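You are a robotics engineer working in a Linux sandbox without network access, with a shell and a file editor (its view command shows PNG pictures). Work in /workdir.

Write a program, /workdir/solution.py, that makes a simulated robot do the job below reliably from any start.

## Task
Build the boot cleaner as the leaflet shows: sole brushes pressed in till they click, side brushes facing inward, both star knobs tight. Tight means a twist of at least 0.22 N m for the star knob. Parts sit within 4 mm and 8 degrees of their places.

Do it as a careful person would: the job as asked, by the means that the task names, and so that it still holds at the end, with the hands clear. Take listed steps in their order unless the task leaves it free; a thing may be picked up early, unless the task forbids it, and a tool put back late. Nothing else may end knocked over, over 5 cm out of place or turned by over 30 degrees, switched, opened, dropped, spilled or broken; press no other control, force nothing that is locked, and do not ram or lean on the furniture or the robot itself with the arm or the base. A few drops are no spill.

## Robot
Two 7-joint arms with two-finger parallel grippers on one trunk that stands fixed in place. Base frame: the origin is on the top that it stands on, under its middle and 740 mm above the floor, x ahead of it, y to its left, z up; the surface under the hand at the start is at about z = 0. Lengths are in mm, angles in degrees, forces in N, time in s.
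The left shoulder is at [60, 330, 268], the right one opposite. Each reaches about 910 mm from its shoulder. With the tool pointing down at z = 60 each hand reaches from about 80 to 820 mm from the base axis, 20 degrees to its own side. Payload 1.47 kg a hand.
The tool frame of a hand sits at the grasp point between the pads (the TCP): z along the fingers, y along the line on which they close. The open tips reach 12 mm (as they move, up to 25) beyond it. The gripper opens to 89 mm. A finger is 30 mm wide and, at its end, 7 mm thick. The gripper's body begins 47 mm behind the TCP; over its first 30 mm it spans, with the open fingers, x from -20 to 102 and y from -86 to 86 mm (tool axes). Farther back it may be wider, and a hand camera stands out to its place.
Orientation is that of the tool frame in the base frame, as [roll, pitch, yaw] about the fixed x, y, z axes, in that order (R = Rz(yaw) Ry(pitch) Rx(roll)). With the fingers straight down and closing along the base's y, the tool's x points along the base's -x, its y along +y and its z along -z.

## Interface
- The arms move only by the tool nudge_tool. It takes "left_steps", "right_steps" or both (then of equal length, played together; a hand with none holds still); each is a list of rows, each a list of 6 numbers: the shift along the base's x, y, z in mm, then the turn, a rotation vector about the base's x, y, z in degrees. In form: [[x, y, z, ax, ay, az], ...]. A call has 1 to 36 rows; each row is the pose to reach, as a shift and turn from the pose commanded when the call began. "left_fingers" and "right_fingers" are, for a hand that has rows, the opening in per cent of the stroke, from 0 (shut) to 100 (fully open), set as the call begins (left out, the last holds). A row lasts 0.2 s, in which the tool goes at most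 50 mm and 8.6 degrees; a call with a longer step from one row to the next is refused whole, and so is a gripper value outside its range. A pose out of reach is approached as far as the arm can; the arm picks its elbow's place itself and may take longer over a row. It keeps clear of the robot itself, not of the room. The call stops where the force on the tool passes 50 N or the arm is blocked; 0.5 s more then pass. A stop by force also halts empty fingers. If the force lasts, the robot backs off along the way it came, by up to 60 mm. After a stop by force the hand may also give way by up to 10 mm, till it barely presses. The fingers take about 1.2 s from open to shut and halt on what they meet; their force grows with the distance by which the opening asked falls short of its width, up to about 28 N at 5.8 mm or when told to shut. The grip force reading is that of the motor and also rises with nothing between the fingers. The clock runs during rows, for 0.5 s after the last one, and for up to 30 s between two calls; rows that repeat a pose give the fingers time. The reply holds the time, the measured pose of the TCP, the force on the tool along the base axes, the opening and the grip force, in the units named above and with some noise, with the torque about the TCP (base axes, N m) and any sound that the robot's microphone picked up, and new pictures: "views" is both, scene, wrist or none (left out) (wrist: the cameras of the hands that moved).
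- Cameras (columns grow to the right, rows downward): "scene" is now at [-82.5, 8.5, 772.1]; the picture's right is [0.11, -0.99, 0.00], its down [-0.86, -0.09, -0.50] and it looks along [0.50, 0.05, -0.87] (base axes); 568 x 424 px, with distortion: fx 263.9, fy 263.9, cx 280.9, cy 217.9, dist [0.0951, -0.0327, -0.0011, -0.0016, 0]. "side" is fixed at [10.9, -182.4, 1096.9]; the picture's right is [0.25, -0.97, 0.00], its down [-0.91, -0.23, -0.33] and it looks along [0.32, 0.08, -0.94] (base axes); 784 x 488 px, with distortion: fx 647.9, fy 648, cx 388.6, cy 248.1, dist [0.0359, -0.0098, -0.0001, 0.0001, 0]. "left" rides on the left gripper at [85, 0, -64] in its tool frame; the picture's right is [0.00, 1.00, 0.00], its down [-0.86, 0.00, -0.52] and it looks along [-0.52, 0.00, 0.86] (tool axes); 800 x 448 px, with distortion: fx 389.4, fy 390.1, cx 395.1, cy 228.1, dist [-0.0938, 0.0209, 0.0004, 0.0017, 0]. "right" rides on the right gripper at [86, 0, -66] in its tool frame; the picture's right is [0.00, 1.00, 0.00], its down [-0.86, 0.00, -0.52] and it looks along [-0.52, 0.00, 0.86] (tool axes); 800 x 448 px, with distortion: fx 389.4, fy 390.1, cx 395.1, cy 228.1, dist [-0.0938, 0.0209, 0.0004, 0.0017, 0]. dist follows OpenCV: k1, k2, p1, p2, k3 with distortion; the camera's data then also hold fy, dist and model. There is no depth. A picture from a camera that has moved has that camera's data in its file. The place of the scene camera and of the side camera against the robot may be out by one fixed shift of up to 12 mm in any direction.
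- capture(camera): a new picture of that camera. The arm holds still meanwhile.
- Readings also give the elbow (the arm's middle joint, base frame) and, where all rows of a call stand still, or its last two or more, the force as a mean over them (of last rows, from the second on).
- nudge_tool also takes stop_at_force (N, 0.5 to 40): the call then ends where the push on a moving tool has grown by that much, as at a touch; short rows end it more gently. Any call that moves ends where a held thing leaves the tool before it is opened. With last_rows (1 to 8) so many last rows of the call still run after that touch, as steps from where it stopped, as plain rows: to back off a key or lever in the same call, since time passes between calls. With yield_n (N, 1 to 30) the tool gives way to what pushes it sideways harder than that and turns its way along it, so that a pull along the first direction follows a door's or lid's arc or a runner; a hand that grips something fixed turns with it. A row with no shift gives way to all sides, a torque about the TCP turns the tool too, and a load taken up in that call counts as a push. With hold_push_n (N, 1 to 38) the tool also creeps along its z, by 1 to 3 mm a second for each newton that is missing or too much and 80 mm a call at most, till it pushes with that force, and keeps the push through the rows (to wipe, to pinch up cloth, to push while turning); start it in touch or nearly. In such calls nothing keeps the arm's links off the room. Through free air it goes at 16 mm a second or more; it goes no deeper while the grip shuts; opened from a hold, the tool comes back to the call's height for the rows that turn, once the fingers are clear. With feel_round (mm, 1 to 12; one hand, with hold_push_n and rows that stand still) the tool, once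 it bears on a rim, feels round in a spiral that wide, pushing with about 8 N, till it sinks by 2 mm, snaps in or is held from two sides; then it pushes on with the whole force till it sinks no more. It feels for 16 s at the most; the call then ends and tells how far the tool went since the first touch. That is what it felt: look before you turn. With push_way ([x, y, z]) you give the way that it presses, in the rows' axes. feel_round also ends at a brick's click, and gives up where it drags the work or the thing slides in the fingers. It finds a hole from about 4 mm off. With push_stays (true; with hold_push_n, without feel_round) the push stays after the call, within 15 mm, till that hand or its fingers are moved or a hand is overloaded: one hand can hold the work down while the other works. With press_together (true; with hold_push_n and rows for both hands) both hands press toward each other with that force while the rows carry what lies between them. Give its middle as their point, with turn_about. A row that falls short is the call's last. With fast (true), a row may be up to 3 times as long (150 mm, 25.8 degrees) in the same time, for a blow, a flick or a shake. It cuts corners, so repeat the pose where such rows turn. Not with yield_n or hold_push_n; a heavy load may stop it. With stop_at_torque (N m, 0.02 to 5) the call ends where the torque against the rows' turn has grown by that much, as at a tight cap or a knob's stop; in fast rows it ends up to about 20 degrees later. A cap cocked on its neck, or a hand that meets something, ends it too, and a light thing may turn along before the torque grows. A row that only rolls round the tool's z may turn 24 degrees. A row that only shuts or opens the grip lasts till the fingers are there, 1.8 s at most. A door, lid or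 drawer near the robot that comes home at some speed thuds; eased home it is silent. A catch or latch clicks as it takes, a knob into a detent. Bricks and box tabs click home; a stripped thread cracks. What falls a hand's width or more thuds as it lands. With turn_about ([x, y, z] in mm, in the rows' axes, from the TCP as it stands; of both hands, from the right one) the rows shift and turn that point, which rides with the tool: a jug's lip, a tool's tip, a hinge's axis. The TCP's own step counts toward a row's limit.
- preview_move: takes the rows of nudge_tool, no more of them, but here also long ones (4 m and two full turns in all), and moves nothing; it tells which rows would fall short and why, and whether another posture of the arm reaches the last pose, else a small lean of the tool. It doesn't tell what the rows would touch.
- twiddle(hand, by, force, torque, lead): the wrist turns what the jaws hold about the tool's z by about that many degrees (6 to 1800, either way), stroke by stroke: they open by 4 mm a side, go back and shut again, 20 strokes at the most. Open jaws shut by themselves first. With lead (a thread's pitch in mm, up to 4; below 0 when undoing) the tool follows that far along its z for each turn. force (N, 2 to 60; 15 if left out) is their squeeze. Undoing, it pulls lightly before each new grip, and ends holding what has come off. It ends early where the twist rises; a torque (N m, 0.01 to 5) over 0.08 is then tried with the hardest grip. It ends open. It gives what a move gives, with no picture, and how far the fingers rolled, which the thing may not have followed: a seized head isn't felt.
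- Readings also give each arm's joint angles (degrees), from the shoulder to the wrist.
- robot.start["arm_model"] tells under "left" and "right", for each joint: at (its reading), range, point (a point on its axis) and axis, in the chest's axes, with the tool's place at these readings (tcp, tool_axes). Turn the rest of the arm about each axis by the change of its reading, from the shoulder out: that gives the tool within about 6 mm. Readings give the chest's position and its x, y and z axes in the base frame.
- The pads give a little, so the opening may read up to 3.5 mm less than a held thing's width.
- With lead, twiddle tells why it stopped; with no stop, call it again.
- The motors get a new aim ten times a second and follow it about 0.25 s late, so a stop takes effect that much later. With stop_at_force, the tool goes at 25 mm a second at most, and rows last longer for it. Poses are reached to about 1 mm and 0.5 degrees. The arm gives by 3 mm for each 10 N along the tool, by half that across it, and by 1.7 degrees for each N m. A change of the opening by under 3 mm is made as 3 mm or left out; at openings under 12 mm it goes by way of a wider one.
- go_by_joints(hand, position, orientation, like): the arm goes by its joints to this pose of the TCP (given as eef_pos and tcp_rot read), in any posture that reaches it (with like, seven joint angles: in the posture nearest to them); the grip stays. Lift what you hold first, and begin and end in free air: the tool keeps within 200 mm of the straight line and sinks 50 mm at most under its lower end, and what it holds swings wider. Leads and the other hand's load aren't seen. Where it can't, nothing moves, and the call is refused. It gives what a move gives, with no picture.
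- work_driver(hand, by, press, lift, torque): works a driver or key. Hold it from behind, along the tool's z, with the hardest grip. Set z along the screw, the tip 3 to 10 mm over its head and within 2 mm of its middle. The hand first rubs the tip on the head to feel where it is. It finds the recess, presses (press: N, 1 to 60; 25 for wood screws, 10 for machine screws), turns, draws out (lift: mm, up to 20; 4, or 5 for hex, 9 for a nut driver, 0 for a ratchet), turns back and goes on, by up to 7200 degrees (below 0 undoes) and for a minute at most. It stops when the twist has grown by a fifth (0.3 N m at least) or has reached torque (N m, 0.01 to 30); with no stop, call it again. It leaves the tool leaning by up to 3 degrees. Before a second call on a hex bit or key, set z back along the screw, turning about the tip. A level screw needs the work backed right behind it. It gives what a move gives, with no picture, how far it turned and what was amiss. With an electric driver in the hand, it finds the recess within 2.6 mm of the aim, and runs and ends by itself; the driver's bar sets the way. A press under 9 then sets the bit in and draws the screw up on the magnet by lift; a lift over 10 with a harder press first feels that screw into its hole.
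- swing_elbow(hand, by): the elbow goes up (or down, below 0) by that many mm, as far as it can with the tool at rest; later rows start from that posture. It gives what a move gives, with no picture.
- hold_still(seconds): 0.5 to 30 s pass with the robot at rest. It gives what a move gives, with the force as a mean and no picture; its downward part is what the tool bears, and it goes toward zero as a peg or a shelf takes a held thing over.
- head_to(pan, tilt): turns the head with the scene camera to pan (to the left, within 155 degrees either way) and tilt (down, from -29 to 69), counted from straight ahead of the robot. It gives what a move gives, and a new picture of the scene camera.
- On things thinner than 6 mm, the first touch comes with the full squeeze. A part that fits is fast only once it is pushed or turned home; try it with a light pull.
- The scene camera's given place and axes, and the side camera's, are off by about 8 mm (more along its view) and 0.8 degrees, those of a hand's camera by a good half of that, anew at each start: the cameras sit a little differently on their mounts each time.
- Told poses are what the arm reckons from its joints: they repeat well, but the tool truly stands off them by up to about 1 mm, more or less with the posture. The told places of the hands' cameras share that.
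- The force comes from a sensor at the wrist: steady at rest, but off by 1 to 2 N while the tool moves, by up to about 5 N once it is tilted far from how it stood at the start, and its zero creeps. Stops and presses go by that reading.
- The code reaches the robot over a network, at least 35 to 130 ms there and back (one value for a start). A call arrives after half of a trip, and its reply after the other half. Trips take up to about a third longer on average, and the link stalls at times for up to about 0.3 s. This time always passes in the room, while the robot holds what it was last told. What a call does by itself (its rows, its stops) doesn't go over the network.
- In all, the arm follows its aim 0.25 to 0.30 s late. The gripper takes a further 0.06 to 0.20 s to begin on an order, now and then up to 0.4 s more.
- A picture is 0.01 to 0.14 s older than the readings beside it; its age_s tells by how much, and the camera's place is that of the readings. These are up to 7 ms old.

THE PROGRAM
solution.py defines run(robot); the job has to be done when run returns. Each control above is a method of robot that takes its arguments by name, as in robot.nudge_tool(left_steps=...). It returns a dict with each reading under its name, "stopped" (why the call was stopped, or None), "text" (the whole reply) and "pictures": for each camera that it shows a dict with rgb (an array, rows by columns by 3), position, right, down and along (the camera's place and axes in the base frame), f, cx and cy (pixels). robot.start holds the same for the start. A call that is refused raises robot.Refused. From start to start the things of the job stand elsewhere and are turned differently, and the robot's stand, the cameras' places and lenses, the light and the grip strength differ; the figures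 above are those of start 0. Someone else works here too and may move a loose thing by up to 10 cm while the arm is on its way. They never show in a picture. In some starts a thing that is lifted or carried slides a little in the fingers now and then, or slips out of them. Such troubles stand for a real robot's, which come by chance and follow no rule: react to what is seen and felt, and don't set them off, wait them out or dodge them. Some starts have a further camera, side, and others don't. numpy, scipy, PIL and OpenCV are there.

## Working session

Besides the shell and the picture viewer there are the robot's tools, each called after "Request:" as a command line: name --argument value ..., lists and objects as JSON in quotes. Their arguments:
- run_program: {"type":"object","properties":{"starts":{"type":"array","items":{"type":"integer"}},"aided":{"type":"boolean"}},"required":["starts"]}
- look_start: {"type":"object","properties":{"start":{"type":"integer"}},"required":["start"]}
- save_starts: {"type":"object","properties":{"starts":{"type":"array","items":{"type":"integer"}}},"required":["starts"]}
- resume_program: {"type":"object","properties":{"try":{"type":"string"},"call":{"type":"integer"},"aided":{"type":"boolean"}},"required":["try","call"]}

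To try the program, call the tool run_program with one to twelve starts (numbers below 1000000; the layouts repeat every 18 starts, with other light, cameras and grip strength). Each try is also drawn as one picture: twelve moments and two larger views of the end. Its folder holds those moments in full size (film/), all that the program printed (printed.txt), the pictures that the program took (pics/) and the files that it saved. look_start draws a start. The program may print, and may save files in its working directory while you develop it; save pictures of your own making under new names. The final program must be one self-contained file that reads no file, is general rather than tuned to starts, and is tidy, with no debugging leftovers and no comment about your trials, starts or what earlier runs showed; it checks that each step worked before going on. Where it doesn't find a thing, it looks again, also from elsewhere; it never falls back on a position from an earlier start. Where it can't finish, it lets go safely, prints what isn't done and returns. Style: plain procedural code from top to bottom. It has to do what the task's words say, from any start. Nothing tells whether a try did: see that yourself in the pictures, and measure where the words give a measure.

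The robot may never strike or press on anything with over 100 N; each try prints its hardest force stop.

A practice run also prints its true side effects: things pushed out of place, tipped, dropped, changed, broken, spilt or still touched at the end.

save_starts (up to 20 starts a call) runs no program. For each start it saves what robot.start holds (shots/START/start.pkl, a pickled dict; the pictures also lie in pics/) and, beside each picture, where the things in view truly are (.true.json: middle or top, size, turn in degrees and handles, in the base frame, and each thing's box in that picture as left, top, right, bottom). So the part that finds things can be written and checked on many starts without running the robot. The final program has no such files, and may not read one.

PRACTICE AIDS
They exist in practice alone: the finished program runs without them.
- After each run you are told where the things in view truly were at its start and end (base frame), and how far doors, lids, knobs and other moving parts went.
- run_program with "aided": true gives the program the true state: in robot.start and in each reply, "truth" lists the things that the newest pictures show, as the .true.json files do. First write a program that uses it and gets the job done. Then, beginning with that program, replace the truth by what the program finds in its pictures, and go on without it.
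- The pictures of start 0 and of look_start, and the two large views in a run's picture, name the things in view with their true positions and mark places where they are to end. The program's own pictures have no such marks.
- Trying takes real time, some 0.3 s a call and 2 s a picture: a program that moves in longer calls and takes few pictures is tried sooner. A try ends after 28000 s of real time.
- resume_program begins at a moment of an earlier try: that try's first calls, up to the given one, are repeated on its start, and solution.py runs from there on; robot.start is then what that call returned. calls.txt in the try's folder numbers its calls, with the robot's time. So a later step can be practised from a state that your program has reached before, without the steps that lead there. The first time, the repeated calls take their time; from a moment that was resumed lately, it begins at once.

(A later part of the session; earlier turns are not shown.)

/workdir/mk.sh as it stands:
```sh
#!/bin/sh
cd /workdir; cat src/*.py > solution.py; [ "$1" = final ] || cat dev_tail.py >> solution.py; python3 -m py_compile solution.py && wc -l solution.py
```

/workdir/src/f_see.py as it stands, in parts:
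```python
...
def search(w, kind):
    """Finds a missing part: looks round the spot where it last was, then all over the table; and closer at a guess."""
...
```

View /workdir/my/v.png

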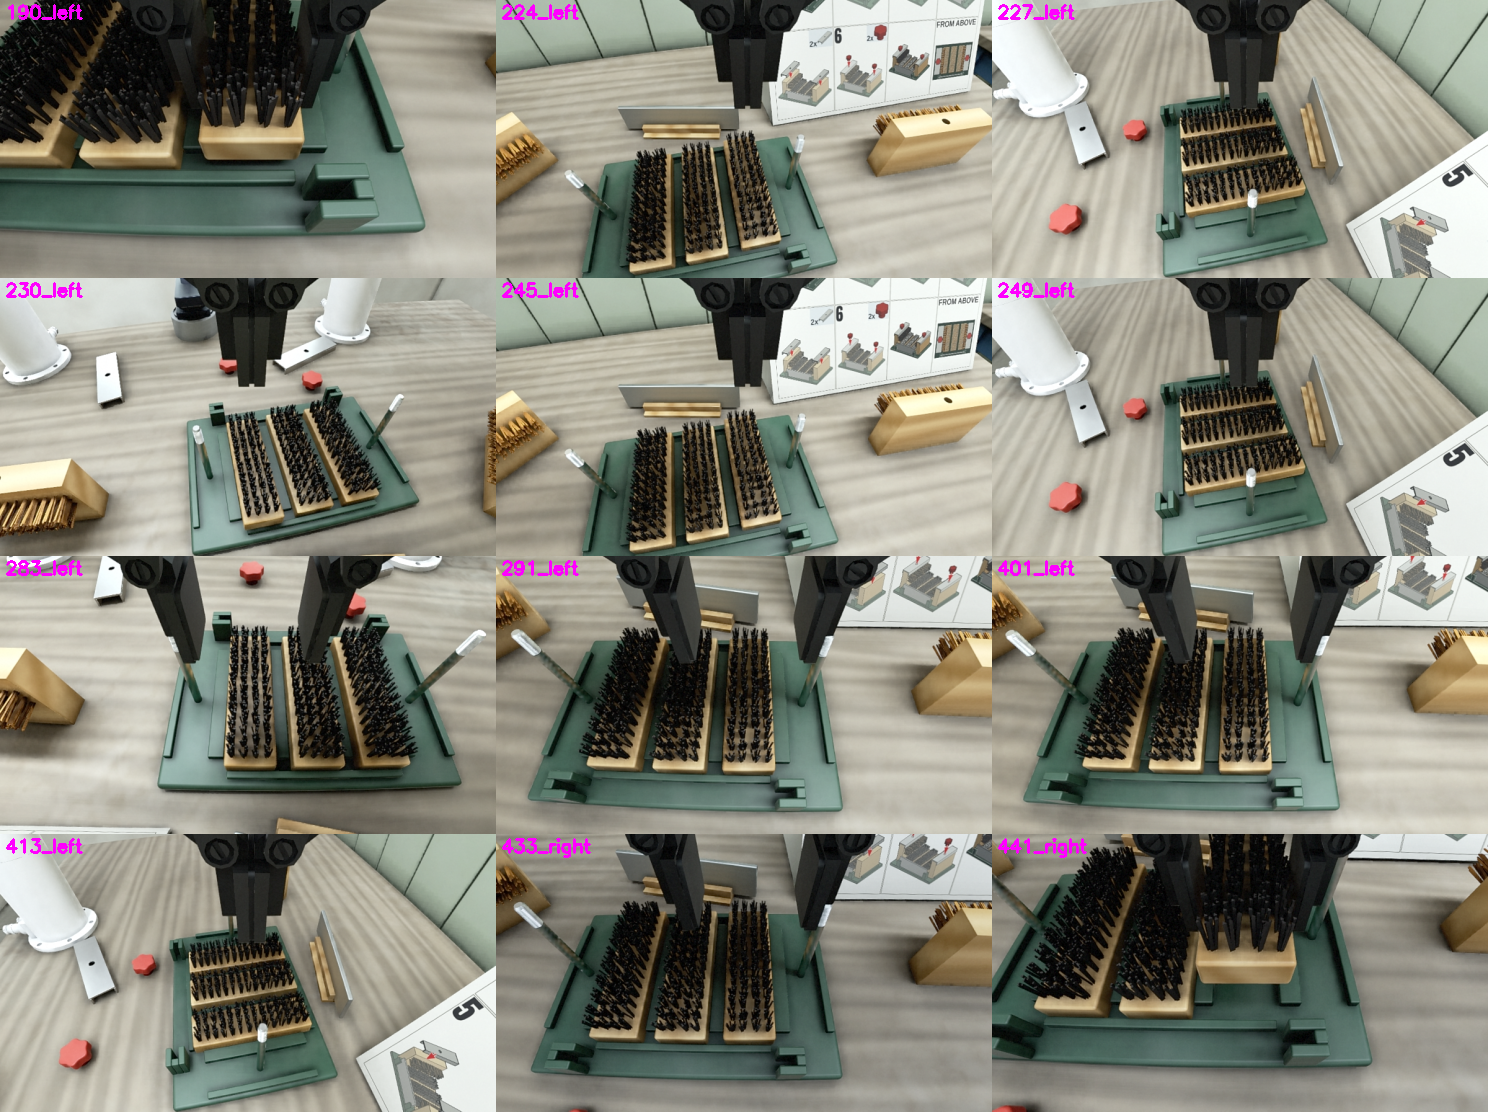

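```bash
cd /workdir; python3 - <<'E'
import re,glob,collections
H=collections.Counter(); bad=[]
for p in sorted(glob.glob('runs/0[23]*/log.txt')):
    if p.split('/')[1]<'022': continue
    u=None; tops=[]
    for l in open(p):
        m=re.search(r'lower_into True ([\d.]+)',l)
        if m: u=float(m[1]); tops=[]
        m=re.search(r'feel_top (-?[\d.]+)',l)
        if m: tops.append(float(m[1]))
        m=re.search(r'press_home (\w+)',l)
        if m and u:
            H[round(u*5)/5]+=1
            if m[1]=='False' or len(tops)>1 or u>14.1: bad.append((p.split('/')[1],u,m[1],tops))
print(sorted(H.items())); print(*bad,sep='\n')
E
sed -n 160,196p runs/032_start112/calls.txt | tr '\n' ';'; ./mk.sh
```

```text
[(12.4, 2), (12.6, 1), (12.8, 9), (13.0, 9), (13.2, 55), (13.4, 16), (13.6, 21), (13.8, 3), (14.0, 5), (14.2, 1), (14.4, 1), (14.6, 2), (14.8, 1)]
('022_start32', 14.6, 'True', [])
('024_start43', 14.2, 'True', [])
('027_start60', 14.6, 'True', [3.1, 3.0, 4.7, 1.4])
('028_start41', 14.3, 'True', [0.3])
('028_start42', 13.4, 'True', [2.2, 2.0, 3.8])
('030_start42', 14.7, 'False', [2.0, 1.9, 0.0, 3.7])
('031_start105', 13.9, 'True', [3.0, 3.0, 1.4, 4.7])
160 243.7 s nudge_tool;161 243.8 s capture;162 246.1 s nudge_tool;163 248.2 s nudge_tool;164 249.0 s nudge_tool;165 249.1 s capture;166 250.0 s nudge_tool;167 251.8 s nudge_tool;168 253.2 s nudge_tool;169 254.0 s nudge_tool;170 254.9 s nudge_tool;171 256.3 s nudge_tool;172 257.7 s nudge_tool;173 259.3 s nudge_tool;174 260.5 s nudge_tool;175 261.9 s nudge_tool;176 263.8 s nudge_tool;177 266.0 s nudge_tool;178 267.2 s nudge_tool;179 268.1 s nudge_tool;180 269.9 s nudge_tool;181 272.1 s nudge_tool;182 273.3 s nudge_tool;183 274.9 s nudge_tool;184 276.6 s nudge_tool;185 278.9 s nudge_tool;186 280.1 s nudge_tool;187 282.8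 s nudge_tool;188 284.8 s nudge_tool;189 287.0 s nudge_tool;190 288.2 s nudge_tool;191 289.3 s nudge_tool;192 291.3 s go_by_joints;193 293.2 s go_by_joints;194 295.2 s go_by_joints;195 295.3 s preview_move;196 295.4 s capture;1841 solution.py
```

Request:
run_program --starts '[112]' --aided true

```text
start 112: the program ran to its end; ended at 983 s after 462 calls; force stops 0; side effects: none; picture: runs/033_start112/film.png
truly, at the start (base frame, mm): boot cleaner foot middle [370.0, 110.0, 55.0], turned -90.0 degrees; side brush middle [441.0, 377.0, 43.0], turned -136.0 degrees; rain cover middle [146.0, -165.0, 8.0], turned 104.0 degrees; side brush middle [398.0, -198.0, 43.0], turned -2.0 degrees; rain cover middle [148.0, 208.0, 8.0], turned -155.0 degrees; mud bar middle [514.0, 133.0, 29.0], turned -102.0 degrees; sole brush middle [209.0, 392.0, 19.0], turned 76.0 degrees; sole brush middle [258.0, 548.0, 19.0], turned -44.0 degrees; sole brush middle [227.0, -75.0, 19.0], turned -90.0 degrees; star knob middle [235.0, 186.0, 12.0], turned -74.0 degrees; star knob middle [165.0, 54.0, 12.0], turned -79.0 degrees; slotted rest middle [514.0, 133.0, 9.0], turned -102.0 degrees; boot cleaner leaflet middle [596.0, -214.0, 133.0], turned -88.0 degrees
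truly, at the end (base frame, mm): boot cleaner foot middle [370.0, 110.0, 55.0], turned -90.0 degrees; side brush middle [377.0, 206.0, 55.0], turned -90.0 degrees; rain cover middle [377.0, 3.0, 92.0], turned 90.0 degrees; side brush middle [378.0, 16.0, 55.0], turned 90.0 degrees; rain cover middle [375.0, 219.0, 92.0], turned 91.0 degrees; mud bar middle [289.0, 111.0, 35.0], turned 90.0 degrees; sole brush middle [376.0, 54.0, 31.0], turned -89.0 degrees; sole brush middle [376.0, 110.0, 31.0], turned -90.0 degrees; sole brush middle [376.0, 166.0, 31.0], turned 91.0 degrees; star knob middle [377.0, 2.0, 112.0], turned 106.0 degrees; star knob middle [376.0, 218.0, 112.0], turned -12.0 degrees
The sole brush has been set down for a new look.
The boot cleaner is built.
pictures 79 real s 2001 cpu 78
```

```bash
cd /workdir && cat mk.sh && ./mk.sh final && md5sum solution.py my/final_v5.py && wc -l solution.py && python3 -c "import ast;ast.parse(open('solution.py').read())" && ls
```

```text
#!/bin/sh
cd /workdir; cat src/*.py > solution.py; [ "$1" = final ] || cat dev_tail.py >> solution.py; python3 -m py_compile solution.py && wc -l solution.py
1748 solution.py
5c747818b73c88ec66794728ba1c6f2a  solution.py
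5c747818b73c88ec66794728ba1c6f2a  my/final_v5.py
1748 solution.py
__pycache__
collect_tail.py
dat.py
dbg_tail.py
dev_tail.py
drag_tail.py
exp2_tail.py
exp_tail.py
fitfoot.py
h1.py
inj_tail.py
k1.py
k2.py
kin.py
lab.py
lab2.py
lg.sh
lg2.sh
lib0.py
m2.py
m3.py
mk.sh
mkcases.py
mklay.py
my
p.py
pics
r1.py
r10.py
r11.py
r2.py
r3.py
r3s.py
r4.py
r5.py
r6.py
r7.py
r8.py
r9.py
res_tail.py
runs
shots
solution.py
src
src_v1
src_v2
src_v3a
src_v3b
src_v4a
src_v4b
src_v4c
src_v5
start0
sub.py
t1.py
t10.py
t11.py
t12.py
t13.py
t14.py
t15.py
t16.py
t17.py
t18.py
t19.py
t2.py
t20.py
t21.py
t22.py
t23.py
t24.py
t25.py
t26.py
t3.py
t4.py
t5.py
t6.py
t7.py
t8.py
t9.py
test_tail.py
v1.py
v2.py
vis0.py
vw.py
w1.py
w2.py
```

Request:
run_program --starts '[115,116,117,118,119,120,121]' --aided false

```text
start 115: the program ran to its end; ended at 1091 s after 508 calls; force stops 0; side effects: none; picture: runs/034_start115/film.png
truly, at the start (base frame, mm): boot cleaner foot middle [362.0, -122.0, 55.0], turned -90.0 degrees; side brush middle [416.0, 124.0, 43.0], turned -10.0 degrees; rain cover middle [139.0, -494.0, 8.0], turned 166.0 degrees; side brush middle [375.0, -535.0, 43.0], turned 5.0 degrees; rain cover middle [102.0, -60.0, 8.0], turned -12.0 degrees; mud bar middle [507.0, -283.0, 29.0], turned -104.0 degrees; sole brush middle [269.0, 222.0, 19.0], turned 4.0 degrees; sole brush middle [541.0, 25.0, 19.0], turned -179.0 degrees; sole brush middle [310.0, -372.0, 19.0], turned -77.0 degrees; star knob middle [234.0, -238.0, 12.0], turned -91.0 degrees; star knob middle [167.0, -265.0, 12.0], turned -1.0 degrees; boot cleaner leaflet middle [654.0, -439.0, 133.0], turned -90.0 degrees; slotted rest middle [507.0, -283.0, 9.0], turned -104.0 degrees
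truly, at the end (base frame, mm): boot cleaner foot middle [362.0, -123.0, 55.0], turned -90.0 degrees; side brush middle [370.0, -28.0, 55.0], turned -90.0 degrees; rain cover middle [370.0, -15.0, 92.0], turned -90.0 degrees; side brush middle [369.0, -218.0, 55.0], turned 90.0 degrees; rain cover middle [368.0, -232.0, 92.0], turned 90.0 degrees; mud bar middle [281.0, -123.0, 35.0], turned 90.0 degrees; sole brush middle [369.0, -122.0, 32.0], turned 90.0 degrees; sole brush middle [369.0, -67.0, 31.0], turned -90.0 degrees; sole brush middle [368.0, -179.0, 31.0], turned -90.0 degrees; star knob middle [368.0, -231.0, 112.0], turned 104.0 degrees; star knob middle [369.0, -15.0, 112.0], turned -25.0 degrees
The boot cleaner is built.

start 116: the program ran to its end; ended at 1144 s after 557 calls; force stops 0; side effects: none; picture: runs/034_start116/film.png
truly, at the start (base frame, mm): boot cleaner foot middle [373.0, 112.0, 55.0], turned -92.0 degrees; side brush middle [638.0, 299.0, 43.0], turned 15.0 degrees; rain cover middle [169.0, -24.0, 8.0], turned -11.0 degrees; side brush middle [435.0, -153.0, 43.0], turned -16.0 degrees; rain cover middle [204.0, 331.0, 8.0], turned 81.0 degrees; mud bar middle [535.0, 225.0, 29.0], turned -99.0 degrees; sole brush middle [184.0, 474.0, 19.0], turned 118.0 degrees; sole brush middle [422.0, 409.0, 19.0], turned -118.0 degrees; sole brush middle [297.0, -181.0, 19.0], turned -41.0 degrees; star knob middle [310.0, 483.0, 12.0], turned -171.0 degrees; star knob middle [194.0, 261.0, 12.0], turned 71.0 degrees; boot cleaner leaflet middle [633.0, -181.0, 133.0], turned -96.0 degrees; slotted rest middle [535.0, 225.0, 9.0], turned -99.0 degrees
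truly, at the end (base frame, mm): boot cleaner foot middle [373.0, 112.0, 55.0], turned -92.0 degrees; side brush middle [383.0, 207.0, 55.0], turned -92.0 degrees; rain cover middle [384.0, 220.0, 92.0], turned 88.0 degrees; side brush middle [377.0, 17.0, 55.0], turned 89.0 degrees; rain cover middle [376.0, 3.0, 92.0], turned 89.0 degrees; mud bar middle [291.0, 114.0, 35.0], turned -92.0 degrees; sole brush middle [377.0, 56.0, 31.0], turned 88.0 degrees; sole brush middle [379.0, 112.0, 31.0], turned -92.0 degrees; sole brush middle [381.0, 168.0, 31.0], turned 88.0 degrees; star knob middle [383.0, 220.0, 112.0], turned 97.0 degrees; star knob middle [376.0, 4.0, 112.0], turned -23.0 degrees
The sole brush has been set down for a new look.
The rain cover has been set down for a new look.
The boot cleaner is built.

start 117: the program ran to its end; ended at 1729 s after 753 calls; force stops 0; side effects: none; picture: runs/034_start117/film.png
truly, at the start (base frame, mm): boot cleaner foot middle [347.0, -41.0, 55.0], turned -101.0 degrees; side brush middle [605.0, 135.0, 43.0], turned 114.0 degrees; rain cover middle [309.0, -279.0, 8.0], turned 23.0 degrees; side brush middle [474.0, -282.0, 43.0], turned -179.0 degrees; rain cover middle [136.0, -74.0, 8.0], turned 108.0 degrees; mud bar middle [511.0, -39.0, 29.0], turned -102.0 degrees; sole brush middle [286.0, 161.0, 19.0], turned -87.0 degrees; sole brush middle [278.0, 317.0, 19.0], turned 38.0 degrees; sole brush middle [415.0, -416.0, 19.0], turned -111.0 degrees; star knob middle [183.0, 38.0, 12.0], turned -173.0 degrees; star knob middle [107.0, -159.0, 12.0], turned -13.0 degrees; boot cleaner leaflet middle [655.0, -371.0, 133.0], turned -91.0 degrees; slotted rest middle [511.0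, -39.0, 9.0], turned -102.0 degrees
truly, at the end (base frame, mm): boot cleaner foot middle [343.0, -39.0, 55.0], turned -98.0 degrees; side brush middle [363.0, 54.0, 55.0], turned -98.0 degrees; rain cover middle [333.0, -147.0, 92.0], turned 82.0 degrees; side brush middle [336.0, -134.0, 55.0], turned 82.0 degrees; rain cover middle [365.0, 66.0, 92.0], turned -98.0 degrees; mud bar middle [263.0, -28.0, 35.0], turned -99.0 degrees; sole brush middle [358.0, 15.0, 31.0], turned -98.0 degrees; sole brush middle [350.0, -40.0, 31.0], turned 81.0 degrees; sole brush middle [341.0, -96.0, 31.0], turned 81.0 degrees; star knob middle [334.0, -147.0, 112.0], turned 90.0 degrees; star knob middle [366.0, 67.0, 112.0], turned -25.0 degrees
The mud bar slipped in the fingers.
The mud bar couldn't be gripped as it lies.
The mud bar had to be drawn clear.
The mud bar couldn't be gripped as it lies.
The mud bar had to be drawn clear.
The mud bar couldn't be gripped as it lies.
The mud bar had to be drawn clear.
The mud bar couldn't be gripped as it lies.
The mud bar had to be drawn clear.
The mud bar couldn't be gripped as it lies.
The mud bar had to be drawn clear.
The mud bar couldn't be gripped as it lies.
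The mud bar had to be drawn clear.
The mud bar couldn't be gripped as it lies.
The mud bar had to be drawn clear.
The mud bar couldn't be gripped as it lies.
The mud bar had to be drawn clear.
The rain cover slipped in the fingers.
The boot cleaner is built.

start 118: the program ran to its end; ended at 982 s after 420 calls; force stops 0; side effects: none; picture: runs/034_start118/film.png
truly, at the start (base frame, mm): boot cleaner foot middle [354.0, -18.0, 55.0], turned -90.0 degrees; side brush middle [602.0, 215.0, 43.0], turned 153.0 degrees; rain cover middle [311.0, -377.0, 8.0], turned -12.0 degrees; side brush middle [470.0, -255.0, 43.0], turned -170.0 degrees; rain cover middle [175.0, -190.0, 8.0], turned 117.0 degrees; mud bar middle [534.0, -19.0, 29.0], turned -93.0 degrees; sole brush middle [384.0, 236.0, 19.0], turned -94.0 degrees; sole brush middle [238.0, 318.0, 19.0], turned -149.0 degrees; sole brush middle [336.0, -249.0, 19.0], turned -95.0 degrees; star knob middle [171.0, 212.0, 12.0], turned -81.0 degrees; star knob middle [139.0, 26.0, 12.0], turned -101.0 degrees; boot cleaner leaflet middle [644.0, -364.0, 133.0], turned -96.0 degrees; slotted rest middle [534.0, -19.0, 9.0], turned -93.0 degrees
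truly, at the end (base frame, mm): boot cleaner foot middle [354.0, -18.0, 55.0], turned -91.0 degrees; side brush middle [362.0, 77.0, 55.0], turned -91.0 degrees; rain cover middle [361.0, -126.0, 92.0], turned -90.0 degrees; side brush middle [360.0, -114.0, 55.0], turned 90.0 degrees; rain cover middle [363.0, 90.0, 92.0], turned 89.0 degrees; mud bar middle [274.0, -18.0, 35.0], turned 90.0 degrees; sole brush middle [361.0, -18.0, 31.0], turned -91.0 degrees; sole brush middle [360.0, -74.0, 31.0], turned 90.0 degrees; sole brush middle [361.0, 38.0, 31.0], turned 90.0 degrees; star knob middle [362.0, 90.0, 112.0], turned -138.0 degrees; star knob middle [360.0, -126.0, 112.0], turned -135.0 degrees
The star knob isn't fast in its seat.
The boot cleaner is built.

start 119: the program ran to its end; ended at 968 s after 447 calls; force stops 1, the hardest at 50 N; side effects: none; picture: runs/034_start119/film.png
truly, at the start (base frame, mm): boot cleaner foot middle [374.0, 92.0, 55.0], turned -92.0 degrees; side brush middle [645.0, 83.0, 43.0], turned 101.0 degrees; rain cover middle [284.0, -193.0, 8.0], turned 88.0 degrees; side brush middle [484.0, -155.0, 43.0], turned -168.0 degrees; rain cover middle [217.0, 68.0, 8.0], turned 14.0 degrees; mud bar middle [516.0, 52.0, 29.0], turned -87.0 degrees; sole brush middle [256.0, 273.0, 19.0], turned 91.0 degrees; sole brush middle [306.0, 486.0, 19.0], turned -31.0 degrees; sole brush middle [333.0, -367.0, 19.0], turned -91.0 degrees; star knob middle [278.0, 342.0, 12.0], turned -19.0 degrees; star knob middle [111.0, -16.0, 12.0], turned -34.0 degrees; slotted rest middle [516.0, 52.0, 9.0], turned -87.0 degrees; boot cleaner leaflet middle [658.0, -245.0, 133.0], turned -89.0 degrees
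truly, at the end (base frame, mm): boot cleaner foot middle [374.0, 92.0, 55.0], turned -92.0 degrees; side brush middle [384.0, 186.0, 54.0], turned -92.0 degrees; rain cover middle [383.0, 200.0, 92.0], turned 88.0 degrees; side brush middle [378.0, -4.0, 55.0], turned 88.0 degrees; rain cover middle [377.0, -16.0, 92.0], turned 88.0 degrees; mud bar middle [293.0, 94.0, 35.0], turned -92.0 degrees; sole brush middle [382.0, 148.0, 31.0], turned 88.0 degrees; sole brush middle [381.0, 92.0, 31.0], turned -92.0 degrees; sole brush middle [379.0, 36.0, 31.0], turned -92.0 degrees; star knob middle [377.0, -16.0, 112.0], turned -86.0 degrees; star knob middle [384.0, 200.0, 112.0], turned -87.0 degrees
The boot cleaner is built.

start 120: the program ran to its end; ended at 964 s after 455 calls; force stops 0; side effects: none; picture: runs/034_start120/film.png
truly, at the start (base frame, mm): boot cleaner foot middle [317.0, 55.0, 55.0], turned -97.0 degrees; side brush middle [551.0, 353.0, 43.0], turned -103.0 degrees; rain cover middle [212.0, -310.0, 8.0], turned 150.0 degrees; side brush middle [429.0, -188.0, 43.0], turned -176.0 degrees; rain cover middle [94.0, 31.0, 8.0], turned -174.0 degrees; mud bar middle [485.0, 27.0, 29.0], turned -92.0 degrees; sole brush middle [364.0, 255.0, 19.0], turned -75.0 degrees; sole brush middle [376.0, 372.0, 19.0], turned -82.0 degrees; sole brush middle [273.0, -162.0, 19.0], turned -90.0 degrees; star knob middle [609.0, 121.0, 12.0], turned 38.0 degrees; star knob middle [316.0, -257.0, 12.0], turned 88.0 degrees; slotted rest middle [485.0, 27.0, 9.0], turned -92.0 degrees; boot cleaner leaflet middle [631.0, -301.0, 133.0], turned -96.0 degrees
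truly, at the end (base frame, mm): boot cleaner foot middle [317.0, 55.0, 55.0], turned -98.0 degrees; side brush middle [337.0, 149.0, 55.0], turned -97.0 degrees; rain cover middle [310.0, -53.0, 92.0], turned 82.0 degrees; side brush middle [312.0, -40.0, 55.0], turned 82.0 degrees; rain cover middle [339.0, 162.0, 92.0], turned 83.0 degrees; mud bar middle [236.0, 67.0, 35.0], turned -98.0 degrees; sole brush middle [331.0, 110.0, 31.0], turned -97.0 degrees; sole brush middle [316.0, -1.0, 31.0], turned -97.0 degrees; sole brush middle [323.0, 55.0, 31.0], turned 83.0 degrees; star knob middle [338.0, 162.0, 112.0], turned 32.0 degrees; star knob middle [309.0, -53.0, 112.0], turned 94.0 degrees
The sole brush slipped in the fingers.
The sole brush slipped in the fingers.
The boot cleaner is built.

start 121: the program ran to its end; ended at 1052 s after 538 calls; force stops 0; side effects: none; picture: runs/034_start121/film.png
truly, at the start (base frame, mm): boot cleaner foot middle [366.0, 150.0, 55.0], turned -90.0 degrees; side brush middle [231.0, 499.0, 43.0], turned 45.0 degrees; rain cover middle [170.0, -158.0, 8.0], turned -93.0 degrees; side brush middle [410.0, -133.0, 43.0], turned -165.0 degrees; rain cover middle [115.0, 195.0, 8.0], turned -157.0 degrees; mud bar middle [535.0, 189.0, 29.0], turned -121.0 degrees; sole brush middle [384.0, 365.0, 19.0], turned -114.0 degrees; sole brush middle [414.0, 506.0, 19.0], turned -22.0 degrees; sole brush middle [211.0, 44.0, 19.0], turned -4.0 degrees; star knob middle [132.0, 21.0, 12.0], turned 127.0 degrees; star knob middle [314.0, -98.0, 12.0], turned 13.0 degrees; boot cleaner leaflet middle [629.0, -190.0, 133.0], turned -84.0 degrees; slotted rest middle [535.0, 189.0, 9.0], turned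 -121.0 degrees
truly, at the end (base frame, mm): boot cleaner foot middle [366.0, 150.0, 55.0], turned -90.0 degrees; side brush middle [374.0, 245.0, 54.0], turned -90.0 degrees; rain cover middle [374.0, 259.0, 92.0], turned -90.0 degrees; side brush middle [373.0, 54.0, 55.0], turned 90.0 degrees; rain cover middle [374.0, 42.0, 92.0], turned -90.0 degrees; mud bar middle [286.0, 149.0, 35.0], turned -90.0 degrees; sole brush middle [373.0, 150.0, 31.0], turned -90.0 degrees; sole brush middle [373.0, 206.0, 31.0], turned -90.0 degrees; sole brush middle [373.0, 94.0, 31.0], turned 90.0 degrees; star knob middle [373.0, 258.0, 112.0], turned 155.0 degrees; star knob middle [373.0, 42.0, 112.0], turned 48.0 degrees
The mud bar has been set down for a new look.
The boot cleaner is built.
```

View /workdir/runs/034_start115/film.png

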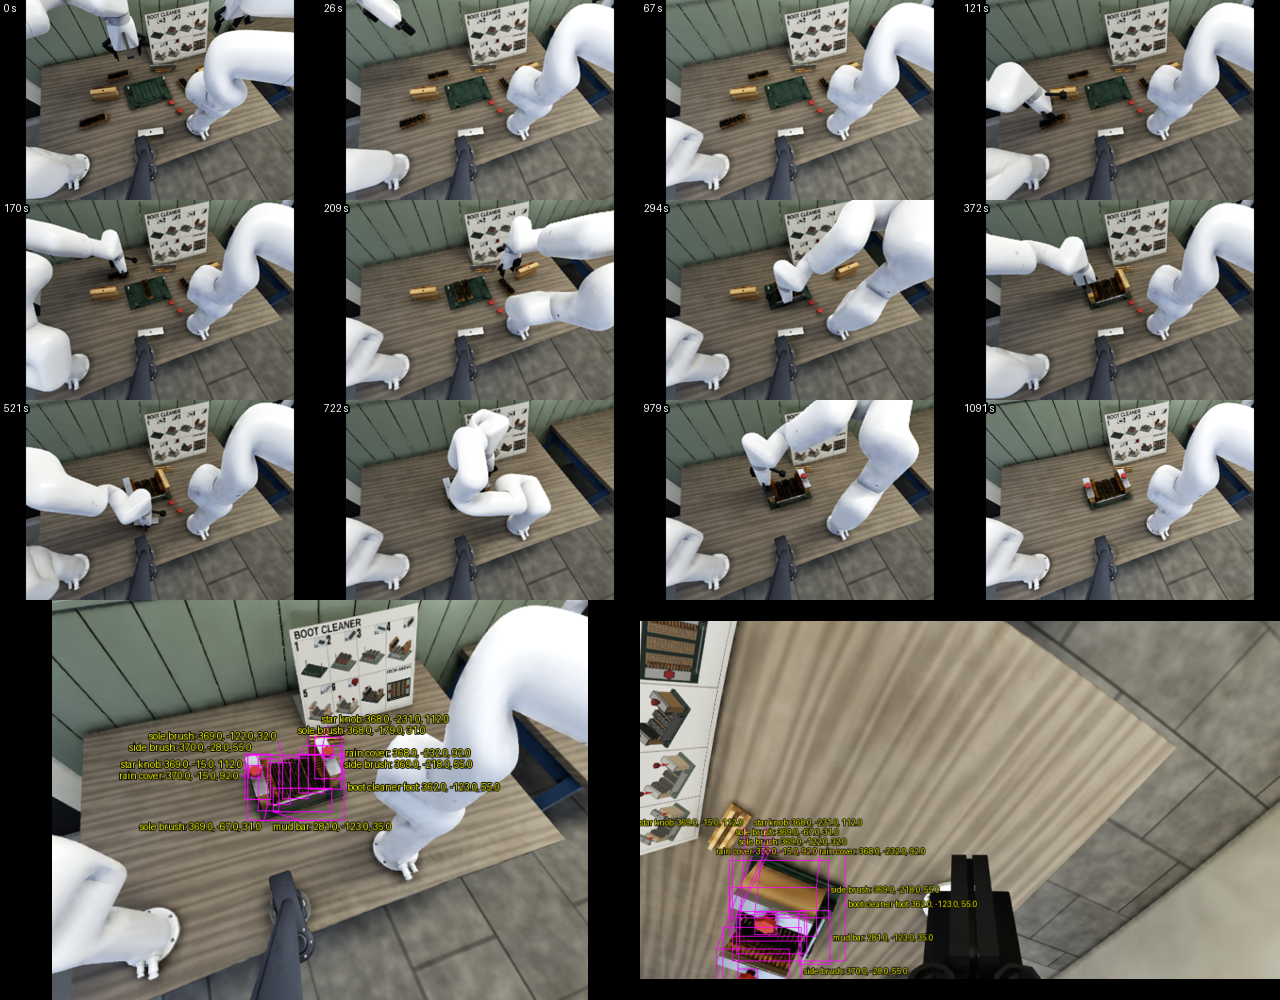

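```bash
cd /workdir && ls runs/034_start115 && head -40 runs/034_start115/calls.txt | cut -c1-200 && grep -c . runs/034_start115/calls.txt; grep -n -i "click" runs/034_start115/calls.txt | head; cat runs/034_start115/printed.txt; grep -n "^def " solution.py
```

```text
calls.txt
film
film.png
pics
printed.txt
solution.py
1 1.3 s nudge_tool
2 2.3 s nudge_tool
3 6.0 s go_by_joints
4 6.1 s preview_move
5 8.2 s nudge_tool
6 11.4 s go_by_joints
7 11.5 s preview_move
8 11.7 s capture
9 15.7 s go_by_joints
10 15.8 s preview_move
11 15.9 s capture
12 19.4 s go_by_joints
13 19.5 s preview_move
14 19.6 s capture
15 21.7 s go_by_joints
16 21.9 s preview_move
17 22.0 s capture
18 25.5 s go_by_joints
19 25.7 s preview_move
20 25.8 s capture
21 29.1 s go_by_joints
22 29.2 s preview_move
23 31.3 s nudge_tool
24 34.6 s go_by_joints
25 34.7 s preview_move
26 34.9 s capture
27 38.1 s go_by_joints
28 38.2 s preview_move
29 38.3 s capture
30 41.8 s go_by_joints
31 41.9 s preview_move
32 42.0 s capture
33 44.2 s go_by_joints
34 44.4 s preview_move
35 44.5 s capture
36 47.9 s go_by_joints
37 48.1 s preview_move
38 48.2 s capture
39 51.6 s go_by_joints
40 51.8 s preview_move
508
The boot cleaner is built.
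33:def pose(x=0.0, y=0.0, z=0.0, yaw=0.0, pitch=0.0, roll=0.0):
40:def shift_and_turn(six):
48:def difference(start, end):
54:def apart(one, other):
59:def inv(frame):
63:def carry(frame, points):
67:def yaw_of(frame):
71:def tilt_of(frame):
75:def level(frame):
79:def wrap(angle):
83:def raised(frame, by):
87:def at_height(frame, z):
91:def tip_length(opening):
96:def tips_gain(width, narrower):
100:def other_hand(hand):
106:def tool_pose(w, hand):
111:def joints(w, hand):
115:def opening(w, hand):
119:def shoulder(w, hand):
123:def bearing_of(w, hand, frame):
129:def forward(w, hand, angles):
146:def posture(w, hand, goal, swivel=0.0):
170:def take_reply(w, hand, reply, aim=None):
184:def poses_along(start, goals, step):
196:def rows_of(start, poses):
206:def move(w, hand, *goals, step=40.0, width=None, **options):
219:def in_reach(w, hand, *goals):
226:def swing(w, hand, goal, angles):
244:def box(x0, x1, y0, y1, z0, z1, stuff=None):
250:def peg(x, y, radius, z0, z1, stuff=None, lobes=0.0):
285:def thing(kind, frame, exact=True, place=None):
294:def finger_solids(width):
302:def corners(solid):
309:def filling(solids, spacing=14):
319:def distances(points, solid):
328:def room(points, things):
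338:def lowest_of(kind, frame):
342:def body_of(other):
347:def middle_of(other):
351:def skyline(things):
359:def cells(points):
363:def clear_of(tops, tool, points):
369:def meet(starts, rays, solid):
378:def hidden(points, eye, solids):
383:def edges_of(solid, eye):
400:def edge_points(solids, eye):
413:def make_view(w, hand, picture):
425:def eye_of(w, view):
429:def project(view, eye, points):
442:def sample(image, pixels, way=cv2.INTER_LINEAR):
446:def blank_out(w, view, frame, solids, margin):
458:def blank_robot(w, view):
465:def ramp(value, start, end):
469:def shades_of(w, view):
479:def class_map(w, view, name):
534:def top_view(w, views, name, height, xs, ys):
546:def stencil(inside, outside, yaw, cell):
556:def find(w, views, kind, count=1, area=TABLE, floor=0):
582:def find_wall(w, views):
589:def find_edges(image, pixels, normals, reach):
604:def match_edges(view, eye, frame, solids, others, reach, image):
623:def fit(w, views, frame, solids, slack, reaches=(6, 4, 3, 2), others=(), name=None, calibrate=False):
670:def render(w, view):
691:def colour_bins(w, view):
697:def frequencies(bins):
702:def learn_colours(w, views):
708:def clues_in(w, view, mirror):
724:def skin_of(kind):
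747:def support(clues, skin, frames):
763:def frames_of(shifts, angles):
769:def climb(clues, skin, frames, step, tries, dice):
779:def likely_frames(clues, skin, area):
820:def seated(w, kind=None):
825:def free_seats(w, kind):
830:def surroundings(w, but=None):
835:def obstacles(w, but=None):
839:def hand_points(width, held=None):
845:def off_wall(w, points):
850:def space_for(w, tool, points, others):
856:def strain(w, hand, tool):
862:def waypoint(w, hand, tool, height):
869:def reaches(w, hand, tools, swivel):
877:def turns_of(kind):
882:def free_places(w, kind, every=False):
888:def seats_for(w, hand, part, grip, swivel):
899:def open_spots(w):
906:def spots_for(w):
932:def grasp_on(kind, side=0, turn=0, offset=None, lean=0, rise=0):
951:def grasps_of(part):
972:def has_failed(w, hand, swivel, tool):
976:def choose_grasp(w, parts, swivels=(0, -168, 168), limit=np.inf):
999:def drags_for(w, part):
1023:def meetings_for(w, grasp):
1043:def hop(w, hand, goal, swivel, width):
1062:def travel(w, hand, goal, swivel=0, width=None):
1071:def ways_to(w, goal):
1097:def haul(w, goal):
1108:def park(w, hand):
1115:def use(w, hand):
1133:def look(w):
1138:def look_from(w, hand, goals):
1144:def look_round(w, places):
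1154:def look_about(w, spot):
1169:def best_fit(w, views, starts, solids, slack, reaches=(6, 4, 3, 2), others=()):
1173:def settle(w, views, kind, frame, others=(), slack=FLAT):
1180:def calibrate(w, hand, views):
1195:def list_parts(w, views, least):
1214:def survey(w):
1239:def around(frame, by):
1244:def is_known(w, kind, frame, but=None):
1250:def as_it_lies(w, views, kind, frame):
1266:def edges_explained(w, views, frame, solids):
1273:def resting_near(w, skin, frame):
1281:def identify(w, views, kind, area, guess):
1302:def search(w, kind):
1323:def see_part(w, part):
1339:def see_between(w, part, grasp):
1360:def grain(view):
1365:def grip_holds(view, marks):
1376:def see_foot(w, view):
1386:def locate_foot(w, views):
1401:def find_foot_again(w):
1413:def see_seated(w, part, place):
1423:def set_fingers(w, width):
1427:def close_on(w, part, grasp, width, leeway=0):
1448:def take(w, plan):
1475:def draw_clear(w, part):
1488:def let_go(w, width, back):
1495:def set_down_here(w):
1504:def put_down(w):
1519:def hand_over(w):
1540:def underside(w):
1545:def takes_thread(w):
1554:def next_shift(missed):
1563:def lower_into(w, place):
1587:def feel_top(w, top):
1595:def press_home(w, place):
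1607:def tighten(w):
1624:def make_fast(w, place):
1639:def build_in(w):
1654:def fetch(w, kind):
1676:def recover(w, kind):
1688:def note_loss(w, part):
1700:def build(w, kind):
1716:def leave_off(w):
1728:def new_world(robot):
1738:def run(robot):
```

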